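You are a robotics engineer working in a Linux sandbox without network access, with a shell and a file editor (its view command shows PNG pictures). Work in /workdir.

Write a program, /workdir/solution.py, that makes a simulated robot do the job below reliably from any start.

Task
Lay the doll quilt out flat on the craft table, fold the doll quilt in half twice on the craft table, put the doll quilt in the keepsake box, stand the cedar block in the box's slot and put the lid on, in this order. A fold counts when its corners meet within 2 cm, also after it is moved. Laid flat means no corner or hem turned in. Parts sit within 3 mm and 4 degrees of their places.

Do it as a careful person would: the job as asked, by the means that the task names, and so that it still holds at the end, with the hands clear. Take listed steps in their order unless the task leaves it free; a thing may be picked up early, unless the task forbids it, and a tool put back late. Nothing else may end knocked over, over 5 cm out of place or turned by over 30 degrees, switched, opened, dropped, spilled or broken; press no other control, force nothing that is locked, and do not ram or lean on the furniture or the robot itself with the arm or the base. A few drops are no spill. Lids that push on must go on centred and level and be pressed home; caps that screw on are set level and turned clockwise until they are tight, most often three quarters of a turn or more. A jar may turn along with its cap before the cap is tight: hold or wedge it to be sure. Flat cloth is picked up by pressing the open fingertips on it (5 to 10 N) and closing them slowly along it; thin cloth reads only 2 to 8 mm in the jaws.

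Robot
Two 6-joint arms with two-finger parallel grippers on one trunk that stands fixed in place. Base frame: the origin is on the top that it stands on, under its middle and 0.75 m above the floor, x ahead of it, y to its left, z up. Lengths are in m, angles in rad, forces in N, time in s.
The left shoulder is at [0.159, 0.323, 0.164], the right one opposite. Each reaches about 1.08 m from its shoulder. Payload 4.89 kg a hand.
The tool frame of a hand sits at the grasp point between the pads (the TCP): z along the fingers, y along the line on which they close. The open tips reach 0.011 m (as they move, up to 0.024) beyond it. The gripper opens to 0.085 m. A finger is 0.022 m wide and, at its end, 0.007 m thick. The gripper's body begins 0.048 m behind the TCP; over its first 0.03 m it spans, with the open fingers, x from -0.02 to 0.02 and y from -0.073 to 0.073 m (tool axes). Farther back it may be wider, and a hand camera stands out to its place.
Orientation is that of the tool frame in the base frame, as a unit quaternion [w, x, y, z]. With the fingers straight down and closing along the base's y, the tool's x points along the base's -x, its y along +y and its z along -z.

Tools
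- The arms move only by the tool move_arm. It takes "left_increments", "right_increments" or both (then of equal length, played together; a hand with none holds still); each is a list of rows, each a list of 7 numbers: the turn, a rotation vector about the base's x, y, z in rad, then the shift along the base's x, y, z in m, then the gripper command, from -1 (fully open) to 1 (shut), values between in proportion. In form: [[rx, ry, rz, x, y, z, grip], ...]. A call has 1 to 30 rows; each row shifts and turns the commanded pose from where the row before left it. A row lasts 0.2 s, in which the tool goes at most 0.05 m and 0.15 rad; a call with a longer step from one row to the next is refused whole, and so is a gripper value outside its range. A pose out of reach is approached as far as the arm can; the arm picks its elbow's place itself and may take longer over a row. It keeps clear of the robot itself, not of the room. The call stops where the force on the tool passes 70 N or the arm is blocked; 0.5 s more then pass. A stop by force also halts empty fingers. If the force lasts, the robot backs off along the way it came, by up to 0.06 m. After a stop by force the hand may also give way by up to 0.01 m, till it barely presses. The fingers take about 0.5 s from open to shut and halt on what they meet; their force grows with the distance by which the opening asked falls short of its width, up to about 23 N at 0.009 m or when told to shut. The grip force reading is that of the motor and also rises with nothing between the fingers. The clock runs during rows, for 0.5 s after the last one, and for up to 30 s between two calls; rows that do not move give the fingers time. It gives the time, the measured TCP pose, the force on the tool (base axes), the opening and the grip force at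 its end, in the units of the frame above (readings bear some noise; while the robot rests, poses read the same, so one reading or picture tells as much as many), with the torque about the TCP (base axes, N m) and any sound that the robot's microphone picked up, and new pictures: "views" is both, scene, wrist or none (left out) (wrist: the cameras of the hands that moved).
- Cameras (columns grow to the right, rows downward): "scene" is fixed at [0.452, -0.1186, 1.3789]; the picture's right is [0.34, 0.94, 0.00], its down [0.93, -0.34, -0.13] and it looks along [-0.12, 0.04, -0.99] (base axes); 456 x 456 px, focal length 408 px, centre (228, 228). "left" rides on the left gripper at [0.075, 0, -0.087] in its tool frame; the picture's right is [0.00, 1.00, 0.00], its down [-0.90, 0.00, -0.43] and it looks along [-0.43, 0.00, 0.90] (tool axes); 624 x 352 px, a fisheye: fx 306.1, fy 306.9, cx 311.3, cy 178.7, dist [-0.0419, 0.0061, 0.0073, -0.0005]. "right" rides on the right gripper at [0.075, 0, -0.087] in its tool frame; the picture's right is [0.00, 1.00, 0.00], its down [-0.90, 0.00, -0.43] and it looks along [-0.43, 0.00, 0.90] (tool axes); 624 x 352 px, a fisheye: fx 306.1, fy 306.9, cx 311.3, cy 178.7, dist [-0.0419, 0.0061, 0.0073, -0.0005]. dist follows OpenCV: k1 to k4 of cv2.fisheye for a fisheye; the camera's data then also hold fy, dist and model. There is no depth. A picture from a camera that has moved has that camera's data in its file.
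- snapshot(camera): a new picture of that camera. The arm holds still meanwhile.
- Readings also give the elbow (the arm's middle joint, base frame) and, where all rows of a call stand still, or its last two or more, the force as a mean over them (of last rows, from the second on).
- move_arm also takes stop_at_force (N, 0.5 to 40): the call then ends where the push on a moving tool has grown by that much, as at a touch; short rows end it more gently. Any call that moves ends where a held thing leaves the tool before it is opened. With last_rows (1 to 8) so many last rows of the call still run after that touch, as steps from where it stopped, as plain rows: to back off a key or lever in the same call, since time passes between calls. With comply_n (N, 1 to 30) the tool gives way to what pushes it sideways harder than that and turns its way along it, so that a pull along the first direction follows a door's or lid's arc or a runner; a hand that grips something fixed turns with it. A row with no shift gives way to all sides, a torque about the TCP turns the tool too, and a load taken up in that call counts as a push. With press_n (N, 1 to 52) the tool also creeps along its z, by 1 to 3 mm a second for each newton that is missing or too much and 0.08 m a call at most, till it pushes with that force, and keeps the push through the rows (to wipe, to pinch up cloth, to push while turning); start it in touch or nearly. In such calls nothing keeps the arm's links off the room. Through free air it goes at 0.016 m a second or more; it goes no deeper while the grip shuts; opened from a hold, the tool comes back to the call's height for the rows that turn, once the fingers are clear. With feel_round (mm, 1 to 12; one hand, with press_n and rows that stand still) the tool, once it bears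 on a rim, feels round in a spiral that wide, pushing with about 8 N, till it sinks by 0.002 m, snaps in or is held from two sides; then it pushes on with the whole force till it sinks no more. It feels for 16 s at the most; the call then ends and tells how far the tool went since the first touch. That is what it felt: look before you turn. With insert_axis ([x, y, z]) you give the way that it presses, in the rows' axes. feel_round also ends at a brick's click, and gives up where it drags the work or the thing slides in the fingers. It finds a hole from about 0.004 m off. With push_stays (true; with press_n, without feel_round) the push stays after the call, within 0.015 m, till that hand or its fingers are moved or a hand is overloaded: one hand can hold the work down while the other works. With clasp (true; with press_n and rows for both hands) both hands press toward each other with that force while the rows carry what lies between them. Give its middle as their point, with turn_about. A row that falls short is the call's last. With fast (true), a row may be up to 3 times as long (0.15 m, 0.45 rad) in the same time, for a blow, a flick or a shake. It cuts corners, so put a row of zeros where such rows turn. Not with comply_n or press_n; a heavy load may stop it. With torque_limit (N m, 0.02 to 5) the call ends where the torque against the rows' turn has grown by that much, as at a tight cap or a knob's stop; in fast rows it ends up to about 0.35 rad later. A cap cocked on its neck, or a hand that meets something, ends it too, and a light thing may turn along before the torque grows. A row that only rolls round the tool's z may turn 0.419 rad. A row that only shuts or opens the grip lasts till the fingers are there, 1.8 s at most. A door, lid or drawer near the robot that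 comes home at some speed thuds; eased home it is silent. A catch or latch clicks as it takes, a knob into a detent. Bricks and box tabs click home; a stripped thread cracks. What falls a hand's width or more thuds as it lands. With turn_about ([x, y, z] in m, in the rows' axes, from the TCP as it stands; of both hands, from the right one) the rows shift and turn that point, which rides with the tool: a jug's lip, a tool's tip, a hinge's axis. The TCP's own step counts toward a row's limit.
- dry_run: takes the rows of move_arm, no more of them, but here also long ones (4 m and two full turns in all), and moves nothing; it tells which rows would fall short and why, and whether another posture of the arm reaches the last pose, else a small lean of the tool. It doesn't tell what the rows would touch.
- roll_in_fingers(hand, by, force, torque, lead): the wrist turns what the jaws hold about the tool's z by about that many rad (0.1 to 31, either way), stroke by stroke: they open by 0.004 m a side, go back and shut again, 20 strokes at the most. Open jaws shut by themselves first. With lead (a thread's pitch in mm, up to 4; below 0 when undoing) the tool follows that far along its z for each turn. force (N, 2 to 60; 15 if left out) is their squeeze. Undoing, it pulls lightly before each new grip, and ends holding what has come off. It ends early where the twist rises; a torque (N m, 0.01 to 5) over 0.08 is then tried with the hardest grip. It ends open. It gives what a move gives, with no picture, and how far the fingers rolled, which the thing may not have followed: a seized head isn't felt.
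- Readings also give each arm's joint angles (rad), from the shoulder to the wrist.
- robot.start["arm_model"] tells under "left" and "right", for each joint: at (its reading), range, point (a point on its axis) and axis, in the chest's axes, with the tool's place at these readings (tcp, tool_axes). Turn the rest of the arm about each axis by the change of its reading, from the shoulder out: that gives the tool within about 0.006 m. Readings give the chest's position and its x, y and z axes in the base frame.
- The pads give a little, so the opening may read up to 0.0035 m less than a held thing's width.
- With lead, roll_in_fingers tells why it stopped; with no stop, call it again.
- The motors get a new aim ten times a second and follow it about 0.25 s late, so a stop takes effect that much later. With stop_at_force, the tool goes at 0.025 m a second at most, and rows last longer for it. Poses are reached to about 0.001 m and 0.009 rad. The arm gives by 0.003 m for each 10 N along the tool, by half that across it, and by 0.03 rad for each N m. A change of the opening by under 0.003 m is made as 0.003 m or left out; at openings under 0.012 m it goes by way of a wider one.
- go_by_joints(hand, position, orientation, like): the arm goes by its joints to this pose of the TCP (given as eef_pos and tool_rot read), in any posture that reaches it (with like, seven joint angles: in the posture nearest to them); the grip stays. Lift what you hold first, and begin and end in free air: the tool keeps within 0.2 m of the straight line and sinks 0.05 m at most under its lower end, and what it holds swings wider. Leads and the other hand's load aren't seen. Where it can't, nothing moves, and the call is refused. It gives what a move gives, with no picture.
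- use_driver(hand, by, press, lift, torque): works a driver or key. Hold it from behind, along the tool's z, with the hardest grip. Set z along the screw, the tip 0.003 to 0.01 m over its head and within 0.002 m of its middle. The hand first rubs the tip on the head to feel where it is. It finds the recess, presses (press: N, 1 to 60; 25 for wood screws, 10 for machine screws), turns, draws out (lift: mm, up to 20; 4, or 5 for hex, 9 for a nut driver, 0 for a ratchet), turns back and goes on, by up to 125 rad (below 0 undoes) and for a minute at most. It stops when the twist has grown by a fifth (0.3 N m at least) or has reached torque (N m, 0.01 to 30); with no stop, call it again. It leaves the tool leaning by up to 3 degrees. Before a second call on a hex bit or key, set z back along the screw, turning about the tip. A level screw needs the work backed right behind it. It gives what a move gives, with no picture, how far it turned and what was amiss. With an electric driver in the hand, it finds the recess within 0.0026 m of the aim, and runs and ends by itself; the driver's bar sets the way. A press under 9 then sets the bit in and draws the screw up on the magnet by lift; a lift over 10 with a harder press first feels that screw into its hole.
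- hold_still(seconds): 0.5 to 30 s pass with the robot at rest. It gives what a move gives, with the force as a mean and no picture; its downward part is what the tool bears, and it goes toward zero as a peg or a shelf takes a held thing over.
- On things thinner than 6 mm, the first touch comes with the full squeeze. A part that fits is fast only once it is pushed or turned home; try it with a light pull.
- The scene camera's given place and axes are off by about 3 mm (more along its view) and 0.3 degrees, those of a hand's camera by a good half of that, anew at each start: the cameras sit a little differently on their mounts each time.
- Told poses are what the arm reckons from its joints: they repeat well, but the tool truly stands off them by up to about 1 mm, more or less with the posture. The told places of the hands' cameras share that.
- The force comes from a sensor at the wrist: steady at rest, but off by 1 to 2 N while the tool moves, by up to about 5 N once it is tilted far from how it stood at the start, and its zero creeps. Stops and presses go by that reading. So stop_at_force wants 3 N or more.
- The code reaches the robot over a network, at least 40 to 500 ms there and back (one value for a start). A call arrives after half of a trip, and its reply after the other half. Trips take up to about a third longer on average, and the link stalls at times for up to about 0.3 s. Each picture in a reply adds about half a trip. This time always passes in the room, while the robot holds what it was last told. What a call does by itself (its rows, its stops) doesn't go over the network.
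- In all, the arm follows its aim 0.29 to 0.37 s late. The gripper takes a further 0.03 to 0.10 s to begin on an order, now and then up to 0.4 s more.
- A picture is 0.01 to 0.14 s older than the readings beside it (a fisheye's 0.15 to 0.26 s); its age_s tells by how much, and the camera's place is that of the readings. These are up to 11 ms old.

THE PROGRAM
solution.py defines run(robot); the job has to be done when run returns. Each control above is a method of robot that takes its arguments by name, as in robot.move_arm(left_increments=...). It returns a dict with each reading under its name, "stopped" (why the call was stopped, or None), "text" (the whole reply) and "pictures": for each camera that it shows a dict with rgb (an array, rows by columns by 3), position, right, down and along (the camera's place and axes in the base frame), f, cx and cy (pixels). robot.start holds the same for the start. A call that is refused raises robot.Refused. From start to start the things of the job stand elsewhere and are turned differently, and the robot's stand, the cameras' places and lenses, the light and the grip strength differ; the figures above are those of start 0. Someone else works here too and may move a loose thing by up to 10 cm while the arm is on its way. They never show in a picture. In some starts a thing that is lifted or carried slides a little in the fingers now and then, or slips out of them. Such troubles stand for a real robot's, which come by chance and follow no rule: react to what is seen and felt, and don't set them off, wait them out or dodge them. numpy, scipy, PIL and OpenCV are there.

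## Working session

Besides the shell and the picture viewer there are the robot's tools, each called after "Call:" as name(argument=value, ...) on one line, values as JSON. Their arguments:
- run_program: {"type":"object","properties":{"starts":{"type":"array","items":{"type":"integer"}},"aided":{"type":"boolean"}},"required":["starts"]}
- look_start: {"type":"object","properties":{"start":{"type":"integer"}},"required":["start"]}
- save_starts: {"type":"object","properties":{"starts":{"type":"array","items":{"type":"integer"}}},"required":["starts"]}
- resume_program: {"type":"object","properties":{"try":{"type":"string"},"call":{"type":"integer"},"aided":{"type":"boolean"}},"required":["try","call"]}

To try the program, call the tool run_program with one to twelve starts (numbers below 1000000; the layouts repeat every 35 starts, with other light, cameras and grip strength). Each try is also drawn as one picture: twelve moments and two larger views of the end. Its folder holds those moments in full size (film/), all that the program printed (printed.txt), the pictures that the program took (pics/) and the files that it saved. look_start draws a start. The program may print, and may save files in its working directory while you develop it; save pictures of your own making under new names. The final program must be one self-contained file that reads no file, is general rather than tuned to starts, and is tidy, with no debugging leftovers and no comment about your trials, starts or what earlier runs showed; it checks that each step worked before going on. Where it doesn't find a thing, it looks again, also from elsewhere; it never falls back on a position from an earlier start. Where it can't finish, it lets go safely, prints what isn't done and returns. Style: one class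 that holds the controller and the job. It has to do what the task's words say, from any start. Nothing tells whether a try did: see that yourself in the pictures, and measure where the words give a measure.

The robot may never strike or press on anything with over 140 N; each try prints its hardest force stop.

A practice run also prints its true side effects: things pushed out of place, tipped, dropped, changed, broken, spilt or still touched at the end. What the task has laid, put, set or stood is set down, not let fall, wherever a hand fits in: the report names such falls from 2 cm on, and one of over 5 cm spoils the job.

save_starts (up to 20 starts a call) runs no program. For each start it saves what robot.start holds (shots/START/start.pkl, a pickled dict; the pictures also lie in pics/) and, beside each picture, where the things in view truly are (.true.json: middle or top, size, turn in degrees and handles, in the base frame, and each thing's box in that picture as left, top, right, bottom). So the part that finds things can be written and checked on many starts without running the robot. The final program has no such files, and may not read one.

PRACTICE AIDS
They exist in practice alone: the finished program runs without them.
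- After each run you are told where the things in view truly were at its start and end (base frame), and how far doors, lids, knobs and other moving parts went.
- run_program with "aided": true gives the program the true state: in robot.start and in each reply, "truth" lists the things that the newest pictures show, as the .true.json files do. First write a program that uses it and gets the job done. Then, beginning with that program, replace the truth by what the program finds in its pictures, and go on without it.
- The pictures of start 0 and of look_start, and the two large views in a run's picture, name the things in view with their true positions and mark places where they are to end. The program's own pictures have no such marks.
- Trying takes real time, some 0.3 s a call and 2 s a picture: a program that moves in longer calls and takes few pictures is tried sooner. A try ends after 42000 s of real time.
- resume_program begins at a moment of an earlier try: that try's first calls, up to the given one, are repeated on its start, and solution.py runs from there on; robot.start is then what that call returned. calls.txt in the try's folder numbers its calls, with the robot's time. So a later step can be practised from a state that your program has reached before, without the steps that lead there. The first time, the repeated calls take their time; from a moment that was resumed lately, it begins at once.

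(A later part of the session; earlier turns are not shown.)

```bash
cd /workdir; cat src/50_quilt_steps.py
```

```text
    # ------------------------------------------------------------------ handling the quilt

    def has_cloth(self, hand, thickest=0.01):
        return self.jaw[hand] == 0 and 0.0017 < self.opening(hand) < thickest

    def pinch_edges(self, holds, width, thickness=0.003):
        """For each {hand: (point on an edge, outward bearing, spin)}, sweeps the edge up between the fingers.

        The inner finger presses the cloth down and stays; the outer one bears on the table and closes.
        """
        level, step_up = {hand: 0.035 for hand in holds}, {hand: thickness for hand in holds}

        def at(hand, opening):
            point, outward, spin = holds[hand]
            out = unit(outward)
            lean = out * np.degrees(np.arcsin(step_up[hand] / (opening + 0.007)))
            return self.tip_at(point - out * (width - 0.004), level[hand] + step_up[hand] / 2, spin, lean, opening, -out)

        def load(hand):
            force, torque = self.wrench(hand) - zero[hand]
            return force[2], np.array([-torque[1], torque[0]]) @ unit(holds[hand][1]) / max(force[2], 3)

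        self.move({hand: at(hand, width) for hand in holds}, jaw=width, wait=2)
        zero = {hand: self.wrench(hand) for hand in holds}
        for hand in holds:
            before = self.pose(hand)[2]
            self.touch(hand, 0.045)
            level[hand] += self.pose(hand)[2] - before
        for trial in range(7):
            loads = {hand: load(hand) for hand in holds}
            if trial and all(abs(force - 10) < 2.5 and abs(lever - 0.005) < 0.008 for force, lever in loads.values()):
                break
            steps = {}
            for hand, (force, lever) in loads.items():
                start = at(hand, width)
                level[hand] -= 0.0003 * (10 - force)
                step_up[hand] -= 0.02 * np.clip(lever - 0.005, -0.03, 0.03) * (trial > 0)
                steps[hand] = [(start, width)] + [(at(hand, width), width)] * 3
            self.play(steps)
        self.robot.note('  edge', {h: np.round([level[h] * 1000, step_up[h] * 1000, load(h)[0], load(h)[1] * 1000], 1).tolist() for h in holds})
        # The arm answers later than the fingers, so its rows lead theirs by one.
        openings = np.linspace(width, 0.013, round((width - 0.013) / 0.004) + 1)
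        self.play({hand: [(at(hand, ahead) + [0, 0, 1e-5 * i, 0, 0, 0], opening) for i, (ahead, opening)
                          in enumerate(zip([*openings, 0.013], [width, *openings]))] for hand in holds})
        steps = {}
        for hand in holds:
            start = self.pose(hand)
            eased = start + [*unit(holds[hand][1]) * -0.005, 0.0003 * (load(hand)[0] - 7), 0, 0, 0]
            steps[hand] = [(start, 0.013)] + [(eased, 0.013)] * 2 + [(eased + [0, 0, 1e-4, 0, 0, 0], 0)] * 3
        self.play(steps)
        self.try_move({hand: self.shifted(hand, z=0.004) * [1, 1, 1, 1, 0, 0] for hand in holds}, wait=1)
        self.robot.note('  pinched', {h: self.opening(h) for h in holds})

    def pinch_tops(self, poses):
        """At each {hand: pose}, presses both fingertips on the cloth and gathers its top layer between them."""
        self.travel({hand: [*pose[:2], 0.045, *pose[3:]] for hand, pose in poses.items()}, jaw=0.04)
        for hand in poses:
            self.touch(hand, 0.04)
            self.play({hand: [(self.pose(hand), width) for width in (*np.linspace(0.04, 0, 7), 0, 0)]}, press_n=7)
            self.try_move({hand: self.shifted(hand, z=0.004)})
        self.robot.note('  top pinched', {h: self.opening(h) for h in poses})
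        if not all(map(self.has_cloth, poses)):
            raise RuntimeError("the cloth did not stay in the fingers")

    def take_hem(self, holds):
        """Takes the hem at these points, each hand trying again till it has a good hold."""
        for width in (0.04, 0.044, 0.04, 0.048):
            missing = {hand: hold for hand, hold in holds.items() if not self.has_cloth(hand)}
            if not missing:
                return
            if any(self.jaw[hand] == 0 for hand in missing):
                self.grip(missing, width, rows=2)
            self.travel({hand: [*point, 0.11, spin, 0, 0] for hand, (point, _, spin) in missing.items()},
                        height=0.11 if len(missing) < len(holds) else 0.16, jaw=width)
            for hand, (point, outward, spin) in missing.items():
                self.robot.tag = 'close'
                point, outward = self.confirm_hem(hand, point, outward)
                missing[hand] = point, outward, self.spin_for(hand, point, spin + wrap(outward - spin - 90, 180))
            self.pinch_edges(missing, width)
        if not all(map(self.has_cloth, holds)):
            raise RuntimeError("the hem did not stay in the fingers")

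    def abreast(self, hands, middle, z, spread, across=90):
        """Upright poses side by side, the left hand at the bearing `across` from the right, cameras outward."""
        poses = {}
        for hand in hands:
            point = middle + SIDE[hand] * spread / 2 * unit(across)
            spin = np.clip(across - 180 * (hand == "left"), *self.heading(hand, point) + np.array([-165, 165]))
            poses[hand] = np.array([*point, z, spin, 0, 0])
        return poses

    def move_through(self, stations, **options):
        self.move({hand: [station[hand] for station in stations] for hand in stations[0]}, **options)

    def stretch(self, widest):
        """Draws the left hand away from the right till the cloth between them is taut; gives their distance."""
        offset = (self.pose("left") - self.pose("right"))[:2]
        away = unit(bearing(offset)) * max(widest - length(offset), 0.001)
        self.try_move({"left": self.shifted("left", *away)}, stop_at_force=3)
        return length((self.pose("left") - self.pose("right"))[:2])

    def slip_off(self, ways, width=OPEN):
        """Opens a little and sweeps on in each {hand: direction}, which also wipes the held edge flat."""
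        self.play({hand: [(self.pose(hand), self.opening(hand) + 0.017)] * 3 for hand in ways})
        self.try_move({hand: self.shifted(hand, *0.03 * way, 0.017) for hand, way in ways.items()}, speed=0.07)
        self.grip(ways, width, rows=3)
        self.try_move({hand: self.shifted(hand, z=0.1) for hand in ways})

    def spread_out(self, hands, toward):
        """Lifts the quilt till it hangs, and draws it out over the table along x."""
        spread = 0.12
        self.move({hand: self.shifted(hand, z=0.03) for hand in hands}, speed=0.1)
        if len(hands) == 2:
            offset = (self.pose("left") - self.pose("right"))[:2]
            middle, spread = (self.pose("left") + self.pose("right"))[:2] / 2, length(offset)
            across = 90 + wrap(bearing(offset) - 90)
            goal = np.array([WORK[0] - 0.08 * toward, WORK[1] + (spread - 0.33) / 4])
            self.move_through([self.abreast(hands, middle + (goal - middle) * t, 0.06 + 0.12 * t, spread,
                                            across + (90 - across) * t) for t in np.linspace(0.2, 1, 5)], speed=0.12)
            spread = self.stretch(QUILT - 0.01)
        self.robot.note('  spread', spread)
        start, end = WORK + np.array([(0.21, 0), (-0.205, 0)] if toward < 0 else [(-0.245, -0.03), (0.17, 0)])
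        self.move_through([self.abreast(hands, start + (end - start) * t, z, spread) for t, z in (
            (0.22, 0.38), (0, 0.42), (0.01, 0.385), (0.145, 0.345), (0.385, 0.27), (0.72, 0.13), (0.93, 0.04),
            (1, 0.031))], speed=0.12)
        self.slip_off(dict.fromkeys(hands, np.array([toward, 0])))

    def drag(self, start, end, spread, *across):
        """Presses two fingertips on the quilt, on either side of the start, and slides it to the end."""
        self.travel(self.abreast(HANDS, start, 0.045, spread, across[0]), jaw=0)
        for hand in HANDS:
            self.touch(hand, 0.03)
        self.play({hand: [(self.pose(hand), 0)] * 3 for hand in HANDS}, press_n=5)
        self.try_move({hand: self.abreast(HANDS, end, self.pose(hand)[2], spread, across[-1])[hand] for hand in HANDS},
                      speed=0.05, press_n=5)
        self.robot.note('  dragged', {h: self.wrench(h)[0] for h in HANDS})
        self.move({hand: self.shifted(hand, z=0.05) for hand in HANDS})

    def smooth(self, view, toward):
        """Draws an open quilt back by the hem that was laid first, which unrolls the hem that was held."""
        if view.openness < 0.75 or len(view.hem) < 80:
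            return False
        corners = self.frame(view.hem, -0.015)
        first, second = corners[np.argsort(toward * corners[:, 0])[:2]]
        start, across, spread = (first + second) / 2, bearing(first - second) % 180, QUILT - 0.11
        if (abs(length(first - second) + 0.025 - QUILT) > 0.02
                or any(length(view.hem - start - side * spread / 2 * unit(across)).min() > 0.02 for side in (1, -1))):
            return False
        way = unit(across + 90 * toward) * np.clip(0.208 - abs(start[0] - 0.44), 0.02, 0.06)
        self.drag(start, start + way, spread, across)
        self.park("right")
        return True

    def flatten(self, folded):
        """Spreads the quilt out till it lies flat, and gives the corners of its field."""
        self.robot.tag = 'survey'
        view = self.survey()
        for attempt in range(16):
            holds, toward = self.choose_holds(view, 0.003 * min(attempt, 6))
            self.robot.keep((holds, toward))
            # A pinch of the top layer alone parts layers that a hold on the hem would keep together.
            folded = (folded or attempt in (7, 11)) and view.openness < 0.6
            pinch = self.choose_pinch(view) if folded or not holds else None
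            hands = list(pinch or holds)
            try:
                self.park(*(hand for hand in HANDS if hand not in hands))
                if pinch:
                    self.pinch_tops(pinch)
                else:
                    self.take_hem(holds)
                self.spread_out(hands, toward)
                folded = False
            except RuntimeError as error:
                print("Spreading the quilt again:", error)
                self.let_go()
            self.park("right")
            self.robot.tag = 'survey'
            view = self.survey()
            self.robot.note('laid', self.robot.n, self.state['clock'], self.robot.quilt(), 'corners', len(view.corners), 'open %.2f' % view.openness, 'toward', toward)
            if self.smooth(view, toward):
                view = self.survey()
                field = self.flat_field(view)
                self.robot.note('smoothed', self.robot.n, self.state['clock'], self.robot.quilt(), 'corners', len(view.corners), 'flat', field is not None, np.round(getattr(self, 'dev_short', [0])[0], 3) * 1000)
                if field is not None:
                    return field
        raise RuntimeError("the quilt could not be laid flat")

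    def fold_once(self, field):
        """Lifts the quilt by the middles of two hems, so that its halves hang together, and lays them down.

        The cloth has a grain, so the crease always runs the same way across its pattern.
        """
        field = self.measure_field(field)
        crease = field[:2].mean(0) - field[2:].mean(0)
        across, spread = 135 + wrap(bearing(crease) - 135, 180), length(crease) + 2 * (BORDER - 0.02)
        self.robot.note('  across', across, self.dev_red)
        self.pinch_tops(self.abreast(HANDS, field.mean(0), 0, spread, across))
        self.move({hand: self.shifted(hand, z=0.03) for hand in HANDS}, speed=0.1)
        spread = self.stretch(QUILT - 0.02)
        middle = (self.pose("left") + self.pose("right"))[:2] / 2
        goal = FOLDED + [0, 0.2]
        self.robot.note('  spread', spread)
        self.move_through([self.abreast(HANDS, middle + (goal - middle) * t, 0.27, spread, across + (180 - across) * t)
                           for t in np.linspace(0, 1, 7)], speed=0.12, wait=2)
        self.move_through([self.abreast(HANDS, goal - [0, along], z, spread, 180) for along, z in (
            (0, 0.215), (0.07, 0.18), (0.15, 0.125), (0.25, 0.04), (0.28, 0.031))], speed=0.12)
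        # The far end of the crease is left standing, for the right hand to take again.
        self.slip_off({"left": unit(-90), "right": 0.25 * unit(-90)})

    def take_end(self, outline):
        """Takes both layers of the half-folded quilt's far end; gives the left hand's point and the hands' distance.

        The right hand pinches the crease beside that end and raises it. The left one puts a
        finger under the raised end and runs it along to the hems.
        """
        _, crease, hems, _ = outline
        across = bearing(hems - crease)
        ahead, aside = unit(across - 90), unit(across)
        pinch = crease - 0.022 * ahead
        self.travel({"left": [*(hems + 0.1 * aside), 0.15, across - 180, 0, 0],
                     "right": [*pinch, 0.1, across - 90, 0, 0]}, jaw=0.034)
        self.pinch_edges({"right": (pinch, across + 180, across - 90)}, 0.034)
        if not self.has_cloth("right"):
            raise RuntimeError("the crease did not stay in the fingers")
        self.move({"right": [self.tip_at(pinch + 0.025 * aside + inward * unit(across + 27), z, across - 90, -lean * aside)
                             for inward, z, lean in ((0.008, 0.04, 15), (0.025, 0.085, 35))]}, speed=0.1)
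        self.move({"left": [*hems, 0.12, across - 180, 0, 0]}, jaw=0.07)
        seen = self.sight_corner(hems, across + 180)
        self.robot.note('  far corner', hems, seen, across)
        self.dev_snap('raised')

        def under(point, z, opening=0.07):
            return self.tip_at(point, z, across - 180, 48 * ahead, opening, ahead)

        entry, hold = crease + 0.086 * aside, seen - 0.005 * aside - 0.038 * ahead
        self.move({"left": [under(hems + 0.03 * ahead, 0.07), under(entry + 0.03 * ahead, 0.03),
                            under(entry + 0.015 * ahead, 0.0065)]})
        entry -= 0.038 * ahead
        self.move({"left": [under(entry, 0.0065), under(0.7 * entry + 0.3 * hold, 0.016), under(hold, 0.016)]},
                  speed=0.05)
        self.shut_onto(lambda opening: {"left": under(hold, 0.016, opening)}, 0.07)
        self.dev_snap('shut')
        return hold, np.hypot((hold - pinch) @ aside - 0.047, 0.069) - 0.01

    def shut_onto(self, poses, width):
        """Shuts the fingers onto the one that lies under the cloth; poses(opening) keeps that one still."""
        openings = [*np.linspace(width, 0.012, 6), 0.003, 0, 0, 0, 0]
        self.play({hand: [(poses(ahead)[hand], opening) for ahead, opening in zip(openings, [width, *openings])]
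                   for hand in poses(0)})
        if not all(self.has_cloth(hand, 0.016) for hand in poses(0)):
            raise RuntimeError("the quilt's end is not in the fingers")

    def fold_twice(self, outline):
        """Carries the far end of the half-folded quilt over onto its near end."""
        start, spread = self.take_end(outline)
        across = bearing(outline[3] - outline[0])
        ahead, aside = unit(across - 90), unit(across)

        def station(t, corner):
            point = start + (corner - 0.02 * aside + 0.032 * ahead - start) * t
            z = 0.016 + 0.2 * min(t, 1 - t)
            return {"left": self.tip_at(point, z, across - 180, (48 - 73 * t) * ahead),
                    "right": self.tip_at(point - spread * aside, z + 0.002, across - 90 + 180 * t,
                                         -(35 + 15 * np.sin(np.pi * t)) * aside)}

        corner = outline[3]
        self.move({"right": station(0, corner)["right"]}, speed=0.1)
        self.move_through([station(t, corner) for t in np.linspace(0.125, 0.75, 6)], speed=0.1)
        self.dev_snap('apex')
        corner = self.sight_corner(corner, across - 90)
        self.robot.note('  corner', corner)
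        self.move_through([station(t, corner) for t in (0.875, 1)], speed=0.1)
        self.dev_snap('down')
        self.slip_off({"left": -ahead, "right": -aside}, 0.04)
        self.dev_snap('off')

    def feel_edge(self):
        """The x of the table's far edge."""
        self.travel({"left": self.tip_at((0.8, 0.1), 0.015, 0)}, jaw=0)
        if self.touch("left", 0.027) or self.try_move({"left": self.shifted("left", x=-0.2)}, stop_at_force=3):
            raise RuntimeError("the table's edge was not found")
        edge = self.pose("left")[0] - 0.0155
        self.robot.note('  table edge', edge, self.wrench('left')[0])
        self.move({"left": [self.shifted("left", x=0.01), self.shifted("left", x=0.01, z=0.1)]})
        return edge

    def crease_hold(self, middle, z, lean, across=90, width=0.0):
        """Poses with the farther fingertips on either side of the middle; hands that lean ahead also lean apart."""
        ahead, aside = unit(across - 90), unit(across)
        return {hand: self.tip_at(middle + side * GRIP_SPREAD / 2 * aside, z, across - 90 - side * (90 - 0.2 * lean),
                                  lean * (ahead + 0.6 * side * aside), width, ahead) for hand, side in SIDE.items()}

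    def take_crease(self, outline):
        """Slides the folded quilt's crease over the table's edge and takes all layers there by their faces."""
        across = bearing(outline[2] - outline[1])
        edge = np.array([self.edge, FOLDED[1]])
        self.drag(outline[1:3].mean(0) - 0.055 * unit(across - 90), edge + [OVERHANG - 0.055, 0], GRIP_SPREAD, across, 90)
        self.dev_snap('dragged')
        self.move(self.crease_hold(edge + [OVERHANG + 0.008, 0], 0.04, 38, width=OPEN), jaw=OPEN)
        self.move_through([self.crease_hold(edge + [x, 0], z, 38, width=OPEN) for x, z in (
            (OVERHANG + 0.008, -0.01), (0.028, -0.03), (0.008, -0.03), (0.005, 0.008))], speed=0.06)
        self.dev_snap('up')
        hold = edge + [0.005, 0]
        self.shut_onto(lambda opening: self.crease_hold(hold, 0.008, 38, width=opening), OPEN)
        # The crease can prop the left jaws open, and the inner layers would then slide out.
        for lean in (28, 46, 20, 38):
            if self.opening("left") < 0.009:
                break
            self.robot.note('  propped', self.opening("left"), self.opening("right"))
            self.move({"left": self.crease_hold(hold, 0.008, lean, width=0.035)["left"]}, jaw=0.035, speed=0.03, wait=1)
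            self.shut_onto(lambda opening: {"left": self.crease_hold(hold, 0.008, lean, width=opening)["left"]}, 0.035)
        self.dev_snap('shut')
        return edge

    def box_quilt(self, outline):
        """Lifts the folded quilt by its crease and draws it over the box's near rim onto the floor."""
        edge = self.take_crease(outline)
        self.move_through([self.crease_hold(edge - [back, 0], z, lean) for back, z, lean in (
            (0.01, 0.06, 25), (0.055, 0.13, 10), (0.125, 0.19, 0), (0.145, 0.26, 0))], speed=0.1)
        self.dev_snap('hang')
        across = 90 + wrap(self.box[2], 180)
        ahead, goal = unit(across - 90), placed(self.box, (0, -0.019))
        self.move(self.crease_hold(goal - 0.17 * ahead, 0.26, 0, across), speed=0.1, wait=4)
        self.dev_snap('before')
        self.move_through([self.crease_hold(goal + along * ahead, z, 0, across) for along, z in (
            (-0.17, 0.17), (-0.1, 0.16), (-0.035, 0.135), (-0.015, 0.105), (0.058, 0.024))], speed=0.08)
        self.dev_snap('down')
        self.slip_off(dict.fromkeys(HANDS, ahead), 0.03)
        self.dev_snap('off')

    def dev_fold(self, folds, outline, fitted, excess, bare, whole, tip):
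        R = self.robot
        if 'doll quilt' not in R.truth: return R.note('FOLD', R.tag, R.n, excess * 1000, round(bare * 1000), whole)
        c = np.array(R.truth['doll quilt']['own_corners'])
        d = c[np.argsort(c[:, 0])]
        t = length(d[::2] - d[1::2]).max() if folds == 1 else length(c[:, None] - c).max()
        c = c[np.argsort(c[:, 2])]
        R.note('FOLD', R.tag, R.n, self.state['clock'], 'true', round(t * 1000), 'excess', np.round(excess * 1000), 'bare', round(bare * 1000), 'whole %.2f' % whole, 'tip', round(tip * 1000), 'corners', np.round((c - c[0] * [1, 1, 0] * (folds - 1)) * 1000).astype(int).tolist())

    def dev_snap(self, tag):
        R = self.robot
        if 'doll quilt' not in R.truth: return
        old, R.tag = R.tag, tag
        R.snapshot(camera='left')
        if tag in ('shut', 'down', 'off'): R.snapshot(camera='right')
        c = np.array(R.truth['doll quilt']['own_corners'])
        tips = [self.pose(h)[:3] + attitude(*self.pose(h)[3:])[:, 2] * self.overhang(self.opening(h)) for h in HANDS]
        R.note('   ', tag, R.n, 'tips', *np.round(np.array(tips) * 1000).astype(int).tolist(), 'w', *[self.opening(h) for h in HANDS], 'f', *[self.wrench(h)[0] for h in HANDS], 'corners', *np.round(c * 1000).astype(int).tolist())
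        R.tag = old
```

```bash
cd /workdir; cat src/30_cameras.py src/45_find_quilt.py
```

```text
    # ------------------------------------------------------------------ cameras

    @staticmethod
    def project(picture, points):
        offset = points - picture["position"]
        x, y, z = (offset @ picture[axis] for axis in ("right", "down", "along"))
        radius = np.hypot(x, y) + 1e-12
        angle = np.minimum(np.arctan2(radius, z), 1.5)
        scale = angle * np.polyval([*picture["dist"][::-1], 1], angle ** 2) / radius
        return np.stack([picture["cx"] + picture["f"] * x * scale,
                         picture["cy"] + picture["fy"] * y * scale], -1) - 0.5

    def sample(self, picture, points, z):
        """(redness, blueness, brightness) against the table's at points of a level plane; 0 if unseen."""
        points = np.concatenate([points, np.full(points.shape[:-1] + (1,), z)], -1)
        pixels = self.project(picture, points).astype(np.float32).reshape(len(points), -1, 2)
        return cv2.remap(picture["colour"], pixels, None, cv2.INTER_LINEAR).reshape(points.shape)

    @staticmethod
    def grid(centre, half, step):
        offsets = [np.arange(-h, h + step / 2, step) for h in np.broadcast_to(half, 2)]
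        return np.asarray(centre[:2]) + np.stack(np.meshgrid(*offsets, indexing="ij"), -1)

    def develop(self, hand, picture):
        """Adds to a picture its colours as log ratios, with the camera's tint of the table taken off."""
        for key in ("position", "right", "down", "along"):
            picture[key] = np.asarray(picture[key], float)
        log = np.log(cv2.GaussianBlur(picture["rgb"].astype(np.float32), (0, 0), 0.6) + 8)
        red, green, blue = np.moveaxis(log, -1, 0)
        picture["colour"] = np.dstack([red - green, blue - green, green])
        if hand not in self.tint:
            seen = self.sample(picture, self.grid((0.38, 0.08), (0.28, 0.52), 0.005), 0).reshape(-1, 3)
            glare = seen[:, 0] + seen[:, 2] > np.log(254)
            seen = seen[(seen[:, 0] < 0.27) & (seen[:, 1] < 0) & (seen[:, 2] > 4.2) & ~glare]
            self.tint[hand] = np.median(seen, 0)
        picture["colour"] -= self.tint[hand]
        return picture

    def snap(self, hand):
        self.state = self.robot.hold_still(seconds=0.5)
        return self.develop(hand, dict(self.robot.snapshot(camera=hand)["pictures"][hand]))

    def look(self, hand, spot, height, spin=None):
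        """A picture from straight above the spot, which then lies clear of the open fingers."""
        spin = self.spin_for(hand, spot, self.heading(hand, spot) + 90 * SIDE[hand] if spin is None else spin)
        lean = 13 * unit(spin)
        position = np.array([*spot[:2], height]) - attitude(spin, *lean) @ CAMERA_MOUNT
        self.travel({hand: [*position, spin, *lean]}, height=min(0.2, position[2]), jaw=OPEN)
        return self.snap(hand)

    @staticmethod
    def wood(colour):
        red, blue = colour[..., 0], colour[..., 1]
        return np.clip(np.minimum(red + blue, 3 * red) / 0.2, 0, 1)
    # ------------------------------------------------------------------ seeing the quilt

    def cloth_map(self, picture, centre, half, step, z=0.003):
        """A plan view of the quilt: its red binding, its blue border and all that it covers."""
        points = self.grid(centre, half, step)
        redness, blueness, brightness = np.moveaxis(self.sample(picture, points, z), -1, 0)
        rays = np.insert(points, 2, z, -1) - picture["position"]
        clear = (rays @ picture["down"] < 0.14 * (rays @ picture["along"])) & (points[..., 0] > 0.12)
        red = np.clip(np.minimum(redness, 0.74 * (redness + blueness)) / 0.65, 0, 1) * clear
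        blue = np.clip(np.minimum(blueness, 0.6 * (blueness - redness)) / 0.46, 0, 1) * clear
        tinted = np.uint8((blueness > 0.045) & clear | (red > 0.45))
        disc = np.uint8(length(self.grid((0, 0), round(0.004 / step), 1)) < 0.004 / step + 0.5)
        count, labels = cv2.connectedComponents(cv2.morphologyEx(tinted, cv2.MORPH_CLOSE, disc))
        vivid = np.bincount(labels.ravel(), (np.maximum(red, blue) > 0.6).ravel(), count + 1)[1:]
        covered = binary_fill_holes(labels == 1 + vivid.argmax()) & (vivid.max() * step ** 2 > 0.0002)
        contrast = brightness + np.maximum(redness, blueness).clip(0) + np.abs(redness) + 2 * np.abs(blueness)
        return SimpleNamespace(points=points, step=step, red=red, blue=blue, covered=covered,
                               contrast=np.minimum(contrast, 0.5))

    @staticmethod
    def read(view, layer, points):
        """The values of one of a plan view's layers at these points."""
        index = (np.asarray(points) - view.points[0, 0]) / view.step
        return map_coordinates(np.float32(layer), np.moveaxis(index, -1, 0), order=1)

    def find_hems(self, view):
        """Points on the edge wherever a thin red binding runs beside the border, with outward bearings."""
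        offsets = self.grid((0, 0), round(0.026 / view.step) * view.step, view.step)

        def band(layer, outward, inner, outer):
            inside = np.minimum(0.007 - np.abs(offsets @ unit(outward + 90)),
                                (outer - inner) / 2 - np.abs(offsets @ unit(outward) - (outer + inner) / 2))
            kernel = np.clip(inside / view.step + 0.5, 0, 1)
            return cv2.filter2D(layer, -1, kernel / kernel.sum(), borderType=cv2.BORDER_CONSTANT)

        turns = np.arange(0, 360, 7.5)
        binding = np.array([band(view.red, turn, -0.006, 0) - band(view.red, turn, 0.002, 0.008) for turn in turns])
        border = np.array([band(view.blue, turn, -0.02, -0.008) - 0.3 for turn in turns])
        scores = np.sqrt(binding.clip(0) * border.clip(0))
        score, outward = scores.max(0), turns[scores.argmax(0)]
        ridge = np.all([score >= self.read(view, score, view.points + side * view.step * unit(outward))
                        for side in (-1, 1)], 0)
        order = np.argsort(-score[ridge])[:np.sum(score[ridge] > 0.27)]
        points, outward, chosen = view.points[ridge][order], outward[ridge][order], []
        for i, point in enumerate(points):
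            if np.all(length(points[chosen] - point) > 0.006):
                chosen.append(i)
        points, outward = points[chosen], outward[chosen]
        offset = points - points[:, None]
        in_line = ((length(offset) < 0.014) & (np.abs(wrap(outward - outward[:, None])) < 20)
                   & (np.abs((offset * unit(outward)).sum(-1)) < 0.003))
        return points[in_line.sum(1) > 1], outward[in_line.sum(1) > 1]

    def find_corners(self, view, points, outward):
        """The quilt's own corners: red tips at which two hems meet."""
        normals, tips = unit(outward), []
        turn = wrap(outward - outward[:, None])
        for i, j in np.argwhere((turn > 65) & (turn < 130) & (length(points - points[:, None]) < 0.05)):
            tip = np.linalg.solve(normals[[i, j]], (normals * points).sum(1)[[i, j]])
            arms = (tip - points[i]) @ unit(outward[i] + 90), (points[j] - tip) @ unit(outward[j] + 90)
            middle = unit(outward[i] + turn[i, j] / 2)
            binding = np.linspace(tip - 0.005 * middle, points[[i, j]] - 0.003 * normals[[i, j]], 6)
            if (0.016 < min(arms) and max(arms) < 0.04 and self.read(view, view.red, binding).min() > 0.3
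                    and self.read(view, view.red, binding[-1] + 1.5 * (tip - points[[i, j]])).max() < 0.3
                    and self.read(view, view.blue, [tip - 0.021 * middle])[0] > 0.55):
                tips.append(tip)
        tips, corners = np.reshape(tips, (-1, 2)), []
        while len(tips):
            near = length(tips - tips[0]) < 0.02
            corners.append(np.median(tips[near], 0))
            tips = tips[~near]
        return np.reshape(corners, (-1, 2))

    def see_quilt(self, picture, centre, half, step):
        view = self.cloth_map(picture, centre, half, step)
        view.hem, view.outward = self.find_hems(view)
        view.corners = self.find_corners(view, view.hem, view.outward)
        view.openness = view.covered.sum() * (step / QUILT) ** 2
        return view

    def survey(self):
        """The whole quilt, seen from high above it."""
        aim = WORK
        for other in ((0.45, 0.3), (0.45, -0.2), WORK, WORK, WORK, WORK):
            hand = "left" if aim[1] > -0.03 else "right"
            view = self.see_quilt(self.look(hand, aim, 0.63, 90 * SIDE[hand]), aim, (0.33, 0.25), 0.002)
            seen = view.points[view.covered]
            if len(seen):
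                other = WORK[0], (seen[:, 1].min() + seen[:, 1].max()) / 2
                if np.abs(seen[:, 1] - aim[1]).max() < 0.22 or abs(other[1] - aim[1]) < 0.01:
                    return view
            self.park(hand)
            aim = np.array(other)
        raise RuntimeError("the quilt was not found")

    @staticmethod
    def frame(points, margin=0.0):
        """The corners of the smallest rectangle round the points, anticlockwise from the near right."""
        middle, sides, yaw = cv2.minAreaRect(np.float32(points * 1000))
        corners = cv2.boxPoints((middle, np.add(sides, 2000 * margin), yaw)).astype(float) / 1000
        return corners[np.argsort(bearing(corners - corners.mean(0)))]

    def flat_field(self, view):
        """The corners of the field inside the border, if no corner or hem of the quilt is turned in."""
        if view.openness < 0.8 or len(view.hem) < 100:
            return None
        field = self.fit_sides(view, -view.blue, self.frame(view.hem, -BORDER))
        corners = field + BORDER * 2 ** 0.5 * unit(bearing(field - field.mean(0)))
        binding = view.points[view.covered & (view.red > 0.35)]
        self.dev_short = [np.min(length(binding - c)) for c in corners], corners
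        for start, end in zip(corners, np.roll(corners, -1, 0)):
            hem = view.hem[np.abs(wrap(view.outward + 90 - bearing(end - start))) < 25]
            line = np.linspace(start, end, 32)[3:-3]
            if (abs(length(end - start) - QUILT) > 0.013 or length(binding - start).min() > 0.012
                    or np.min(length(line[:, None] - hem), 1, initial=1).max() > 0.013):
                return None
        return field

    def hem_quality(self, view):
        """For each hem point, how good a hold it is: it sticks out, with room for a finger and bare table beyond."""
        offset = view.hem - view.hem[:, None]
        along = (offset * unit(view.outward + 90)[:, None]).sum(-1)
        along *= (length(offset) < 0.022) & (np.abs(wrap(view.outward - view.outward[:, None])) < 30)
        corner = np.min(length(view.hem[:, None] - view.corners), 1, initial=1)
        room = np.minimum(np.max(along, 1, initial=0), np.max(-along, 1, initial=0)) > 0.005
        heap = binary_fill_holes(cv2.morphologyEx(np.uint8(view.covered), cv2.MORPH_CLOSE, np.ones((9, 9), np.uint8)))
        around = self.read(view, cv2.GaussianBlur(np.float32(heap), (0, 0), 0.03 / view.step), view.hem)
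        beyond = self.read(view, heap, view.hem + 0.012 * unit(view.outward))
        return (0.25 * (0.45 - around) - 0.03 * (~room & (corner > 0.03)) - 0.05 * beyond
                - 1.0 * ((corner < 0.019) | (gap(self.box, view.hem) < 0.04)))

    @staticmethod
    def hem_spans(view):
        """For two hem points, the way anticlockwise along one hem from the first to the second, less its doubt."""
        offset = view.hem - view.hem[:, None]
        way, bend = length(offset), np.abs(wrap(view.outward - view.outward[:, None]))
        ahead = unit(view.outward + 90)
        linked = ((np.minimum((offset * ahead).sum(-1), (offset * ahead[:, None]).sum(-1)) > 0.35 * way)
                  & (way < 0.1) & (bend < np.minimum(25 + 1000 * way, 85)))
        for corner in view.corners:
            along, across = ((unit(view.outward + turn) * (corner - view.hem)).sum(1) for turn in (90, 0))
            along *= np.abs(across) < 0.004 + 0.2 * np.abs(along)
            linked &= ~((along[:, None] > 0) & (way > along[:, None]) | (along < 0) & (way > -along))
        doubt = 0.5 * np.maximum(way - 0.02, 0) + 0.001 * np.maximum(bend - 25, 0)
        plain, doubted = (np.minimum(shortest_path(cost * linked), 9) for cost in (way, way + doubt))
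        askew = np.maximum(*(np.abs(wrap(bearing(offset) - 90 - turn)) for turn in (view.outward, view.outward[:, None])))
        return np.where(plain < QUILT - 0.015, 2 * plain - doubted - 0.004 * np.maximum(askew - 55, 0), -9)

    def reaches(self, hand, points, spins):
        """Whether the hand can work at these points of the table."""
        own, other = (length(points - ARM_BASE * [1, side * SIDE[hand]]) for side in (1, -1))
        return ((own > 0.3) & (own < 0.88) & (other > 0.33) & (length(points) > 0.19) & (points[..., 0] < self.edge - 0.01)
                & (np.abs(wrap(spins - self.heading(hand, points))) < 160))

    def choose_holds(self, view, luck):
        """Where to take the hem, as {hand: (point, outward bearing, spin)}, and which way to lay the quilt.

        Two points far apart on one hem are best. `luck` blurs the choice, so that it does not repeat.
        """
        quality = self.hem_quality(view) + luck * self.random.normal(size=len(view.hem))
        spans, offset = self.hem_spans(view), view.hem[:, None] - view.hem
        swing = np.abs(wrap(bearing(offset) - 90))
        options = []
        for toward, span in ((-1, spans), (1, spans.T - 0.02)):
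            spins = {hand: view.outward - 90 * toward * SIDE[hand] for hand in HANDS}
            usable = {hand: quality - ~self.reaches(hand, view.hem, spins[hand]) for hand in HANDS}
            score = (span + usable["left"][:, None] + usable["right"] - 0.0003 * swing
                     - (swing > 105) - (length(offset) < 0.15))
            if score.size and score.max() > 0.08:
                options.append((score.max(), toward, dict(zip(HANDS, np.unravel_index(score.argmax(), score.shape)))))
            for hand in HANDS:
                score = (usable[hand] + 0.005 * np.sign(SIDE[hand] * (view.hem[:, 1] - WORK[1]))
                         + 0.001 * toward * (unit(view.outward)[:, 0] - 0.2))
                if score.size and score.max() > -0.5:
                    options.append((score.max() - 0.1, toward, {hand: score.argmax()}))
        _, toward, chosen = max(options, key=lambda option: option[0], default=(0, -1, {}))
        return {hand: (view.hem[i], view.outward[i],
                       self.spin_for(hand, view.hem[i], view.outward[i] - 90 * toward * SIDE[hand]))
                for hand, i in chosen.items()}, toward

    def choose_pinch(self, view):
        """Where to pinch the top layer, as {hand: pose}: inward of the border, where it leaves no kink."""
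        middle = view.points[view.covered].mean(0)
        hand = "left" if middle[1] > 0 else "right"
        points = view.points + 0.04 * unit(bearing(middle - view.points)) + self.random.uniform(-0.008, 0.008, 2)
        score = cv2.GaussianBlur(view.blue + 0.3 * view.covered, (0, 0), 0.02 / view.step)
        score *= (np.abs(gap(self.box, points)) > 0.06) & self.reaches(hand, points, self.heading(hand, points))
        if score.max() < 0.1:
            raise RuntimeError("the quilt is out of reach")
        point = points.reshape(-1, 2)[score.argmax()]
        return {hand: [*point, 0, self.heading(hand, point) + self.random.uniform(-90, 90), 0, 0]}

    def confirm_hem(self, hand, point, outward):
        """The hem point and its outward bearing, seen anew by the hand that hovers over it."""
        view = self.see_quilt(self.snap(hand), point, 0.06, 0.001)
        for corner in view.corners:
            if length(corner - point) < 0.035:
                point = corner + CORNER_HOLD * unit(bearing(point - corner))
        off = length(view.hem - point) + 0.0005 * np.maximum(np.abs(wrap(view.outward - outward)) - 25, 0)
        if np.min(off, initial=1) > 0.035:
            raise RuntimeError("the hem is not where it was seen")
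        nearest = view.hem[off.argmin()]
        near = (length(view.hem - nearest) < 0.014) & (np.abs(wrap(view.outward - view.outward[off.argmin()])) < 30)
        outward = bearing(unit(view.outward[near]).mean(0))
        point = nearest + unit(outward + 90) * np.clip((point - nearest) @ unit(outward + 90), -0.005, 0.005)
        return point + unit(outward) * np.median((view.hem[near] - point) @ unit(outward)), outward

    def fit_sides(self, view, layer, corners):
        """Moves the sides of a four-sided figure to where the layer falls off outward; gives the new corners."""
        along, across = np.linspace(0.08, 0.92, 40), np.arange(-0.014, 0.014, 0.0005)
        lines = []
        for start, end in zip(corners, np.roll(corners, -1, 0)):
            outward = unit(bearing(end - start) - 90)
            points = (start + along[:, None] * (end - start))[:, None] + across[:, None] * outward
            found = across[cv2.GaussianBlur(np.diff(self.read(view, layer, points)), (13, 1), 2.5).argmin(1)]
            first, last = least_squares(lambda p: np.interp(along, (0, 1), p) - found, [np.median(found)] * 2,
                                        loss="cauchy", f_scale=0.001).x
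            lines.append(np.cross([*start + first * outward, 1], [*end + last * outward, 1]))
        crossings = np.cross(np.roll(lines, 1, 0), lines)
        return crossings[:, :2] / crossings[:, 2:]

    def measure_field(self, field):
        """The field's corners from two views half a turn apart, beginning with the one that has the red patch."""
        middle = field.mean(0)
        views = [self.cloth_map(self.look("left", middle, 0.6, spin), middle, 0.28, 0.001) for spin in (90, -90)]
        field = np.mean([self.fit_sides(view, -view.blue, field) for view in views], 0)
        red = sum(self.read(view, cv2.blur(view.red, (45, 45)), 0.78 * field + 0.22 * middle) for view in views)
        self.dev_red = red
        return np.roll(field, -red.argmax(), 0)

    def see_folded(self, picture, spot, level):
        """The outline of all layers of the folded quilt and the top layer's own, anticlockwise from the near right."""
        view = self.cloth_map(picture, spot, (0.235, 0.15), 0.001, level + 0.005)
        vivid = np.maximum(view.red, view.blue)
        _, labels = cv2.connectedComponents(cv2.dilate(np.uint8(vivid > 0.7), None, iterations=15))
        border = labels == np.bincount(labels.ravel(), (view.blue > 0.7).ravel()).argmax()
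        border &= cv2.erode(np.uint8(vivid > 0.6), None) > 0
        if border.sum() * view.step ** 2 < 0.004:
            raise RuntimeError("the folded quilt is not where it was laid")
        view.outline = self.frame(view.points[border], 0.0015)
        inward = BORDER * 2 ** 0.5 * unit(bearing(view.outline[1] - view.outline[0]) + np.array([45, 135, 225, 315]))
        view.top = self.fit_sides(view, -view.blue, view.outline + inward) - inward
        depth, across = placed(np.array([0, 0, -bearing(inward[3])]), view.points[view.covered & (vivid > 0.5)]).T
        view.tip = np.ptp(across[depth < depth.min() + 0.003])
        return view

    def check_fold(self, hand, spot, folds, level=0.0):
        """The folded quilt's outline, once it is seen that its corners meet.

        Layers that do not lie on one another make the outline too large, stand out from under
        the top one, or break the band of its border. A corner tucked in underneath blunts the tip.
        """
        views = [self.see_folded(self.look(hand, spot, 0.36, spin), spot, level) for spin in (90, -90)]
        outline, top = np.mean([(view.outline, view.top) for view in views], 0)
        size = QUILT / np.array([folds, 2])
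        excess = length(outline - np.roll(outline, -1, 0))[:2] - size
        bare = length(top - outline)[folds + 1:].max()
        band = np.vstack([np.linspace((0.016, -0.016), end, 100) for end in ((0.016, -0.15), (size[0] - 0.02, -0.016))])
        whole = min(self.read(view, view.blue, placed(np.array([*view.top[3], bearing(top[2] - top[3])]), band)).min()
                    for view in views)
        blunt = folds == 1 and np.mean([view.tip for view in views]) > 0.018
        fitted = np.mean([self.fit_sides(view, view.contrast, view.outline) for view in views], 0)
        self.dev_fold(folds, outline, fitted, excess, bare, whole, np.mean([view.tip for view in views]))
        if np.any(np.abs(excess) > 0.07 * size + level) or bare > 0.017 or whole < 0.5 or blunt:
            raise RuntimeError("the quilt's corners do not meet")
        return outline if level else fitted

    def sight_corner(self, corner, turn):
        """A corner of the folded quilt, seen anew by the left hand; its sides run at `turn` and 90 degrees less."""
        view = self.cloth_map(self.snap("left"), corner, 0.09, 0.001)
        square = np.array([(0, 0), (0, -0.05), (0.05, -0.05), (0.05, 0)])
        for _ in range(2):
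            corner = self.fit_sides(view, view.contrast, placed(np.array([*corner, turn]), square))[0]
        return corner
```

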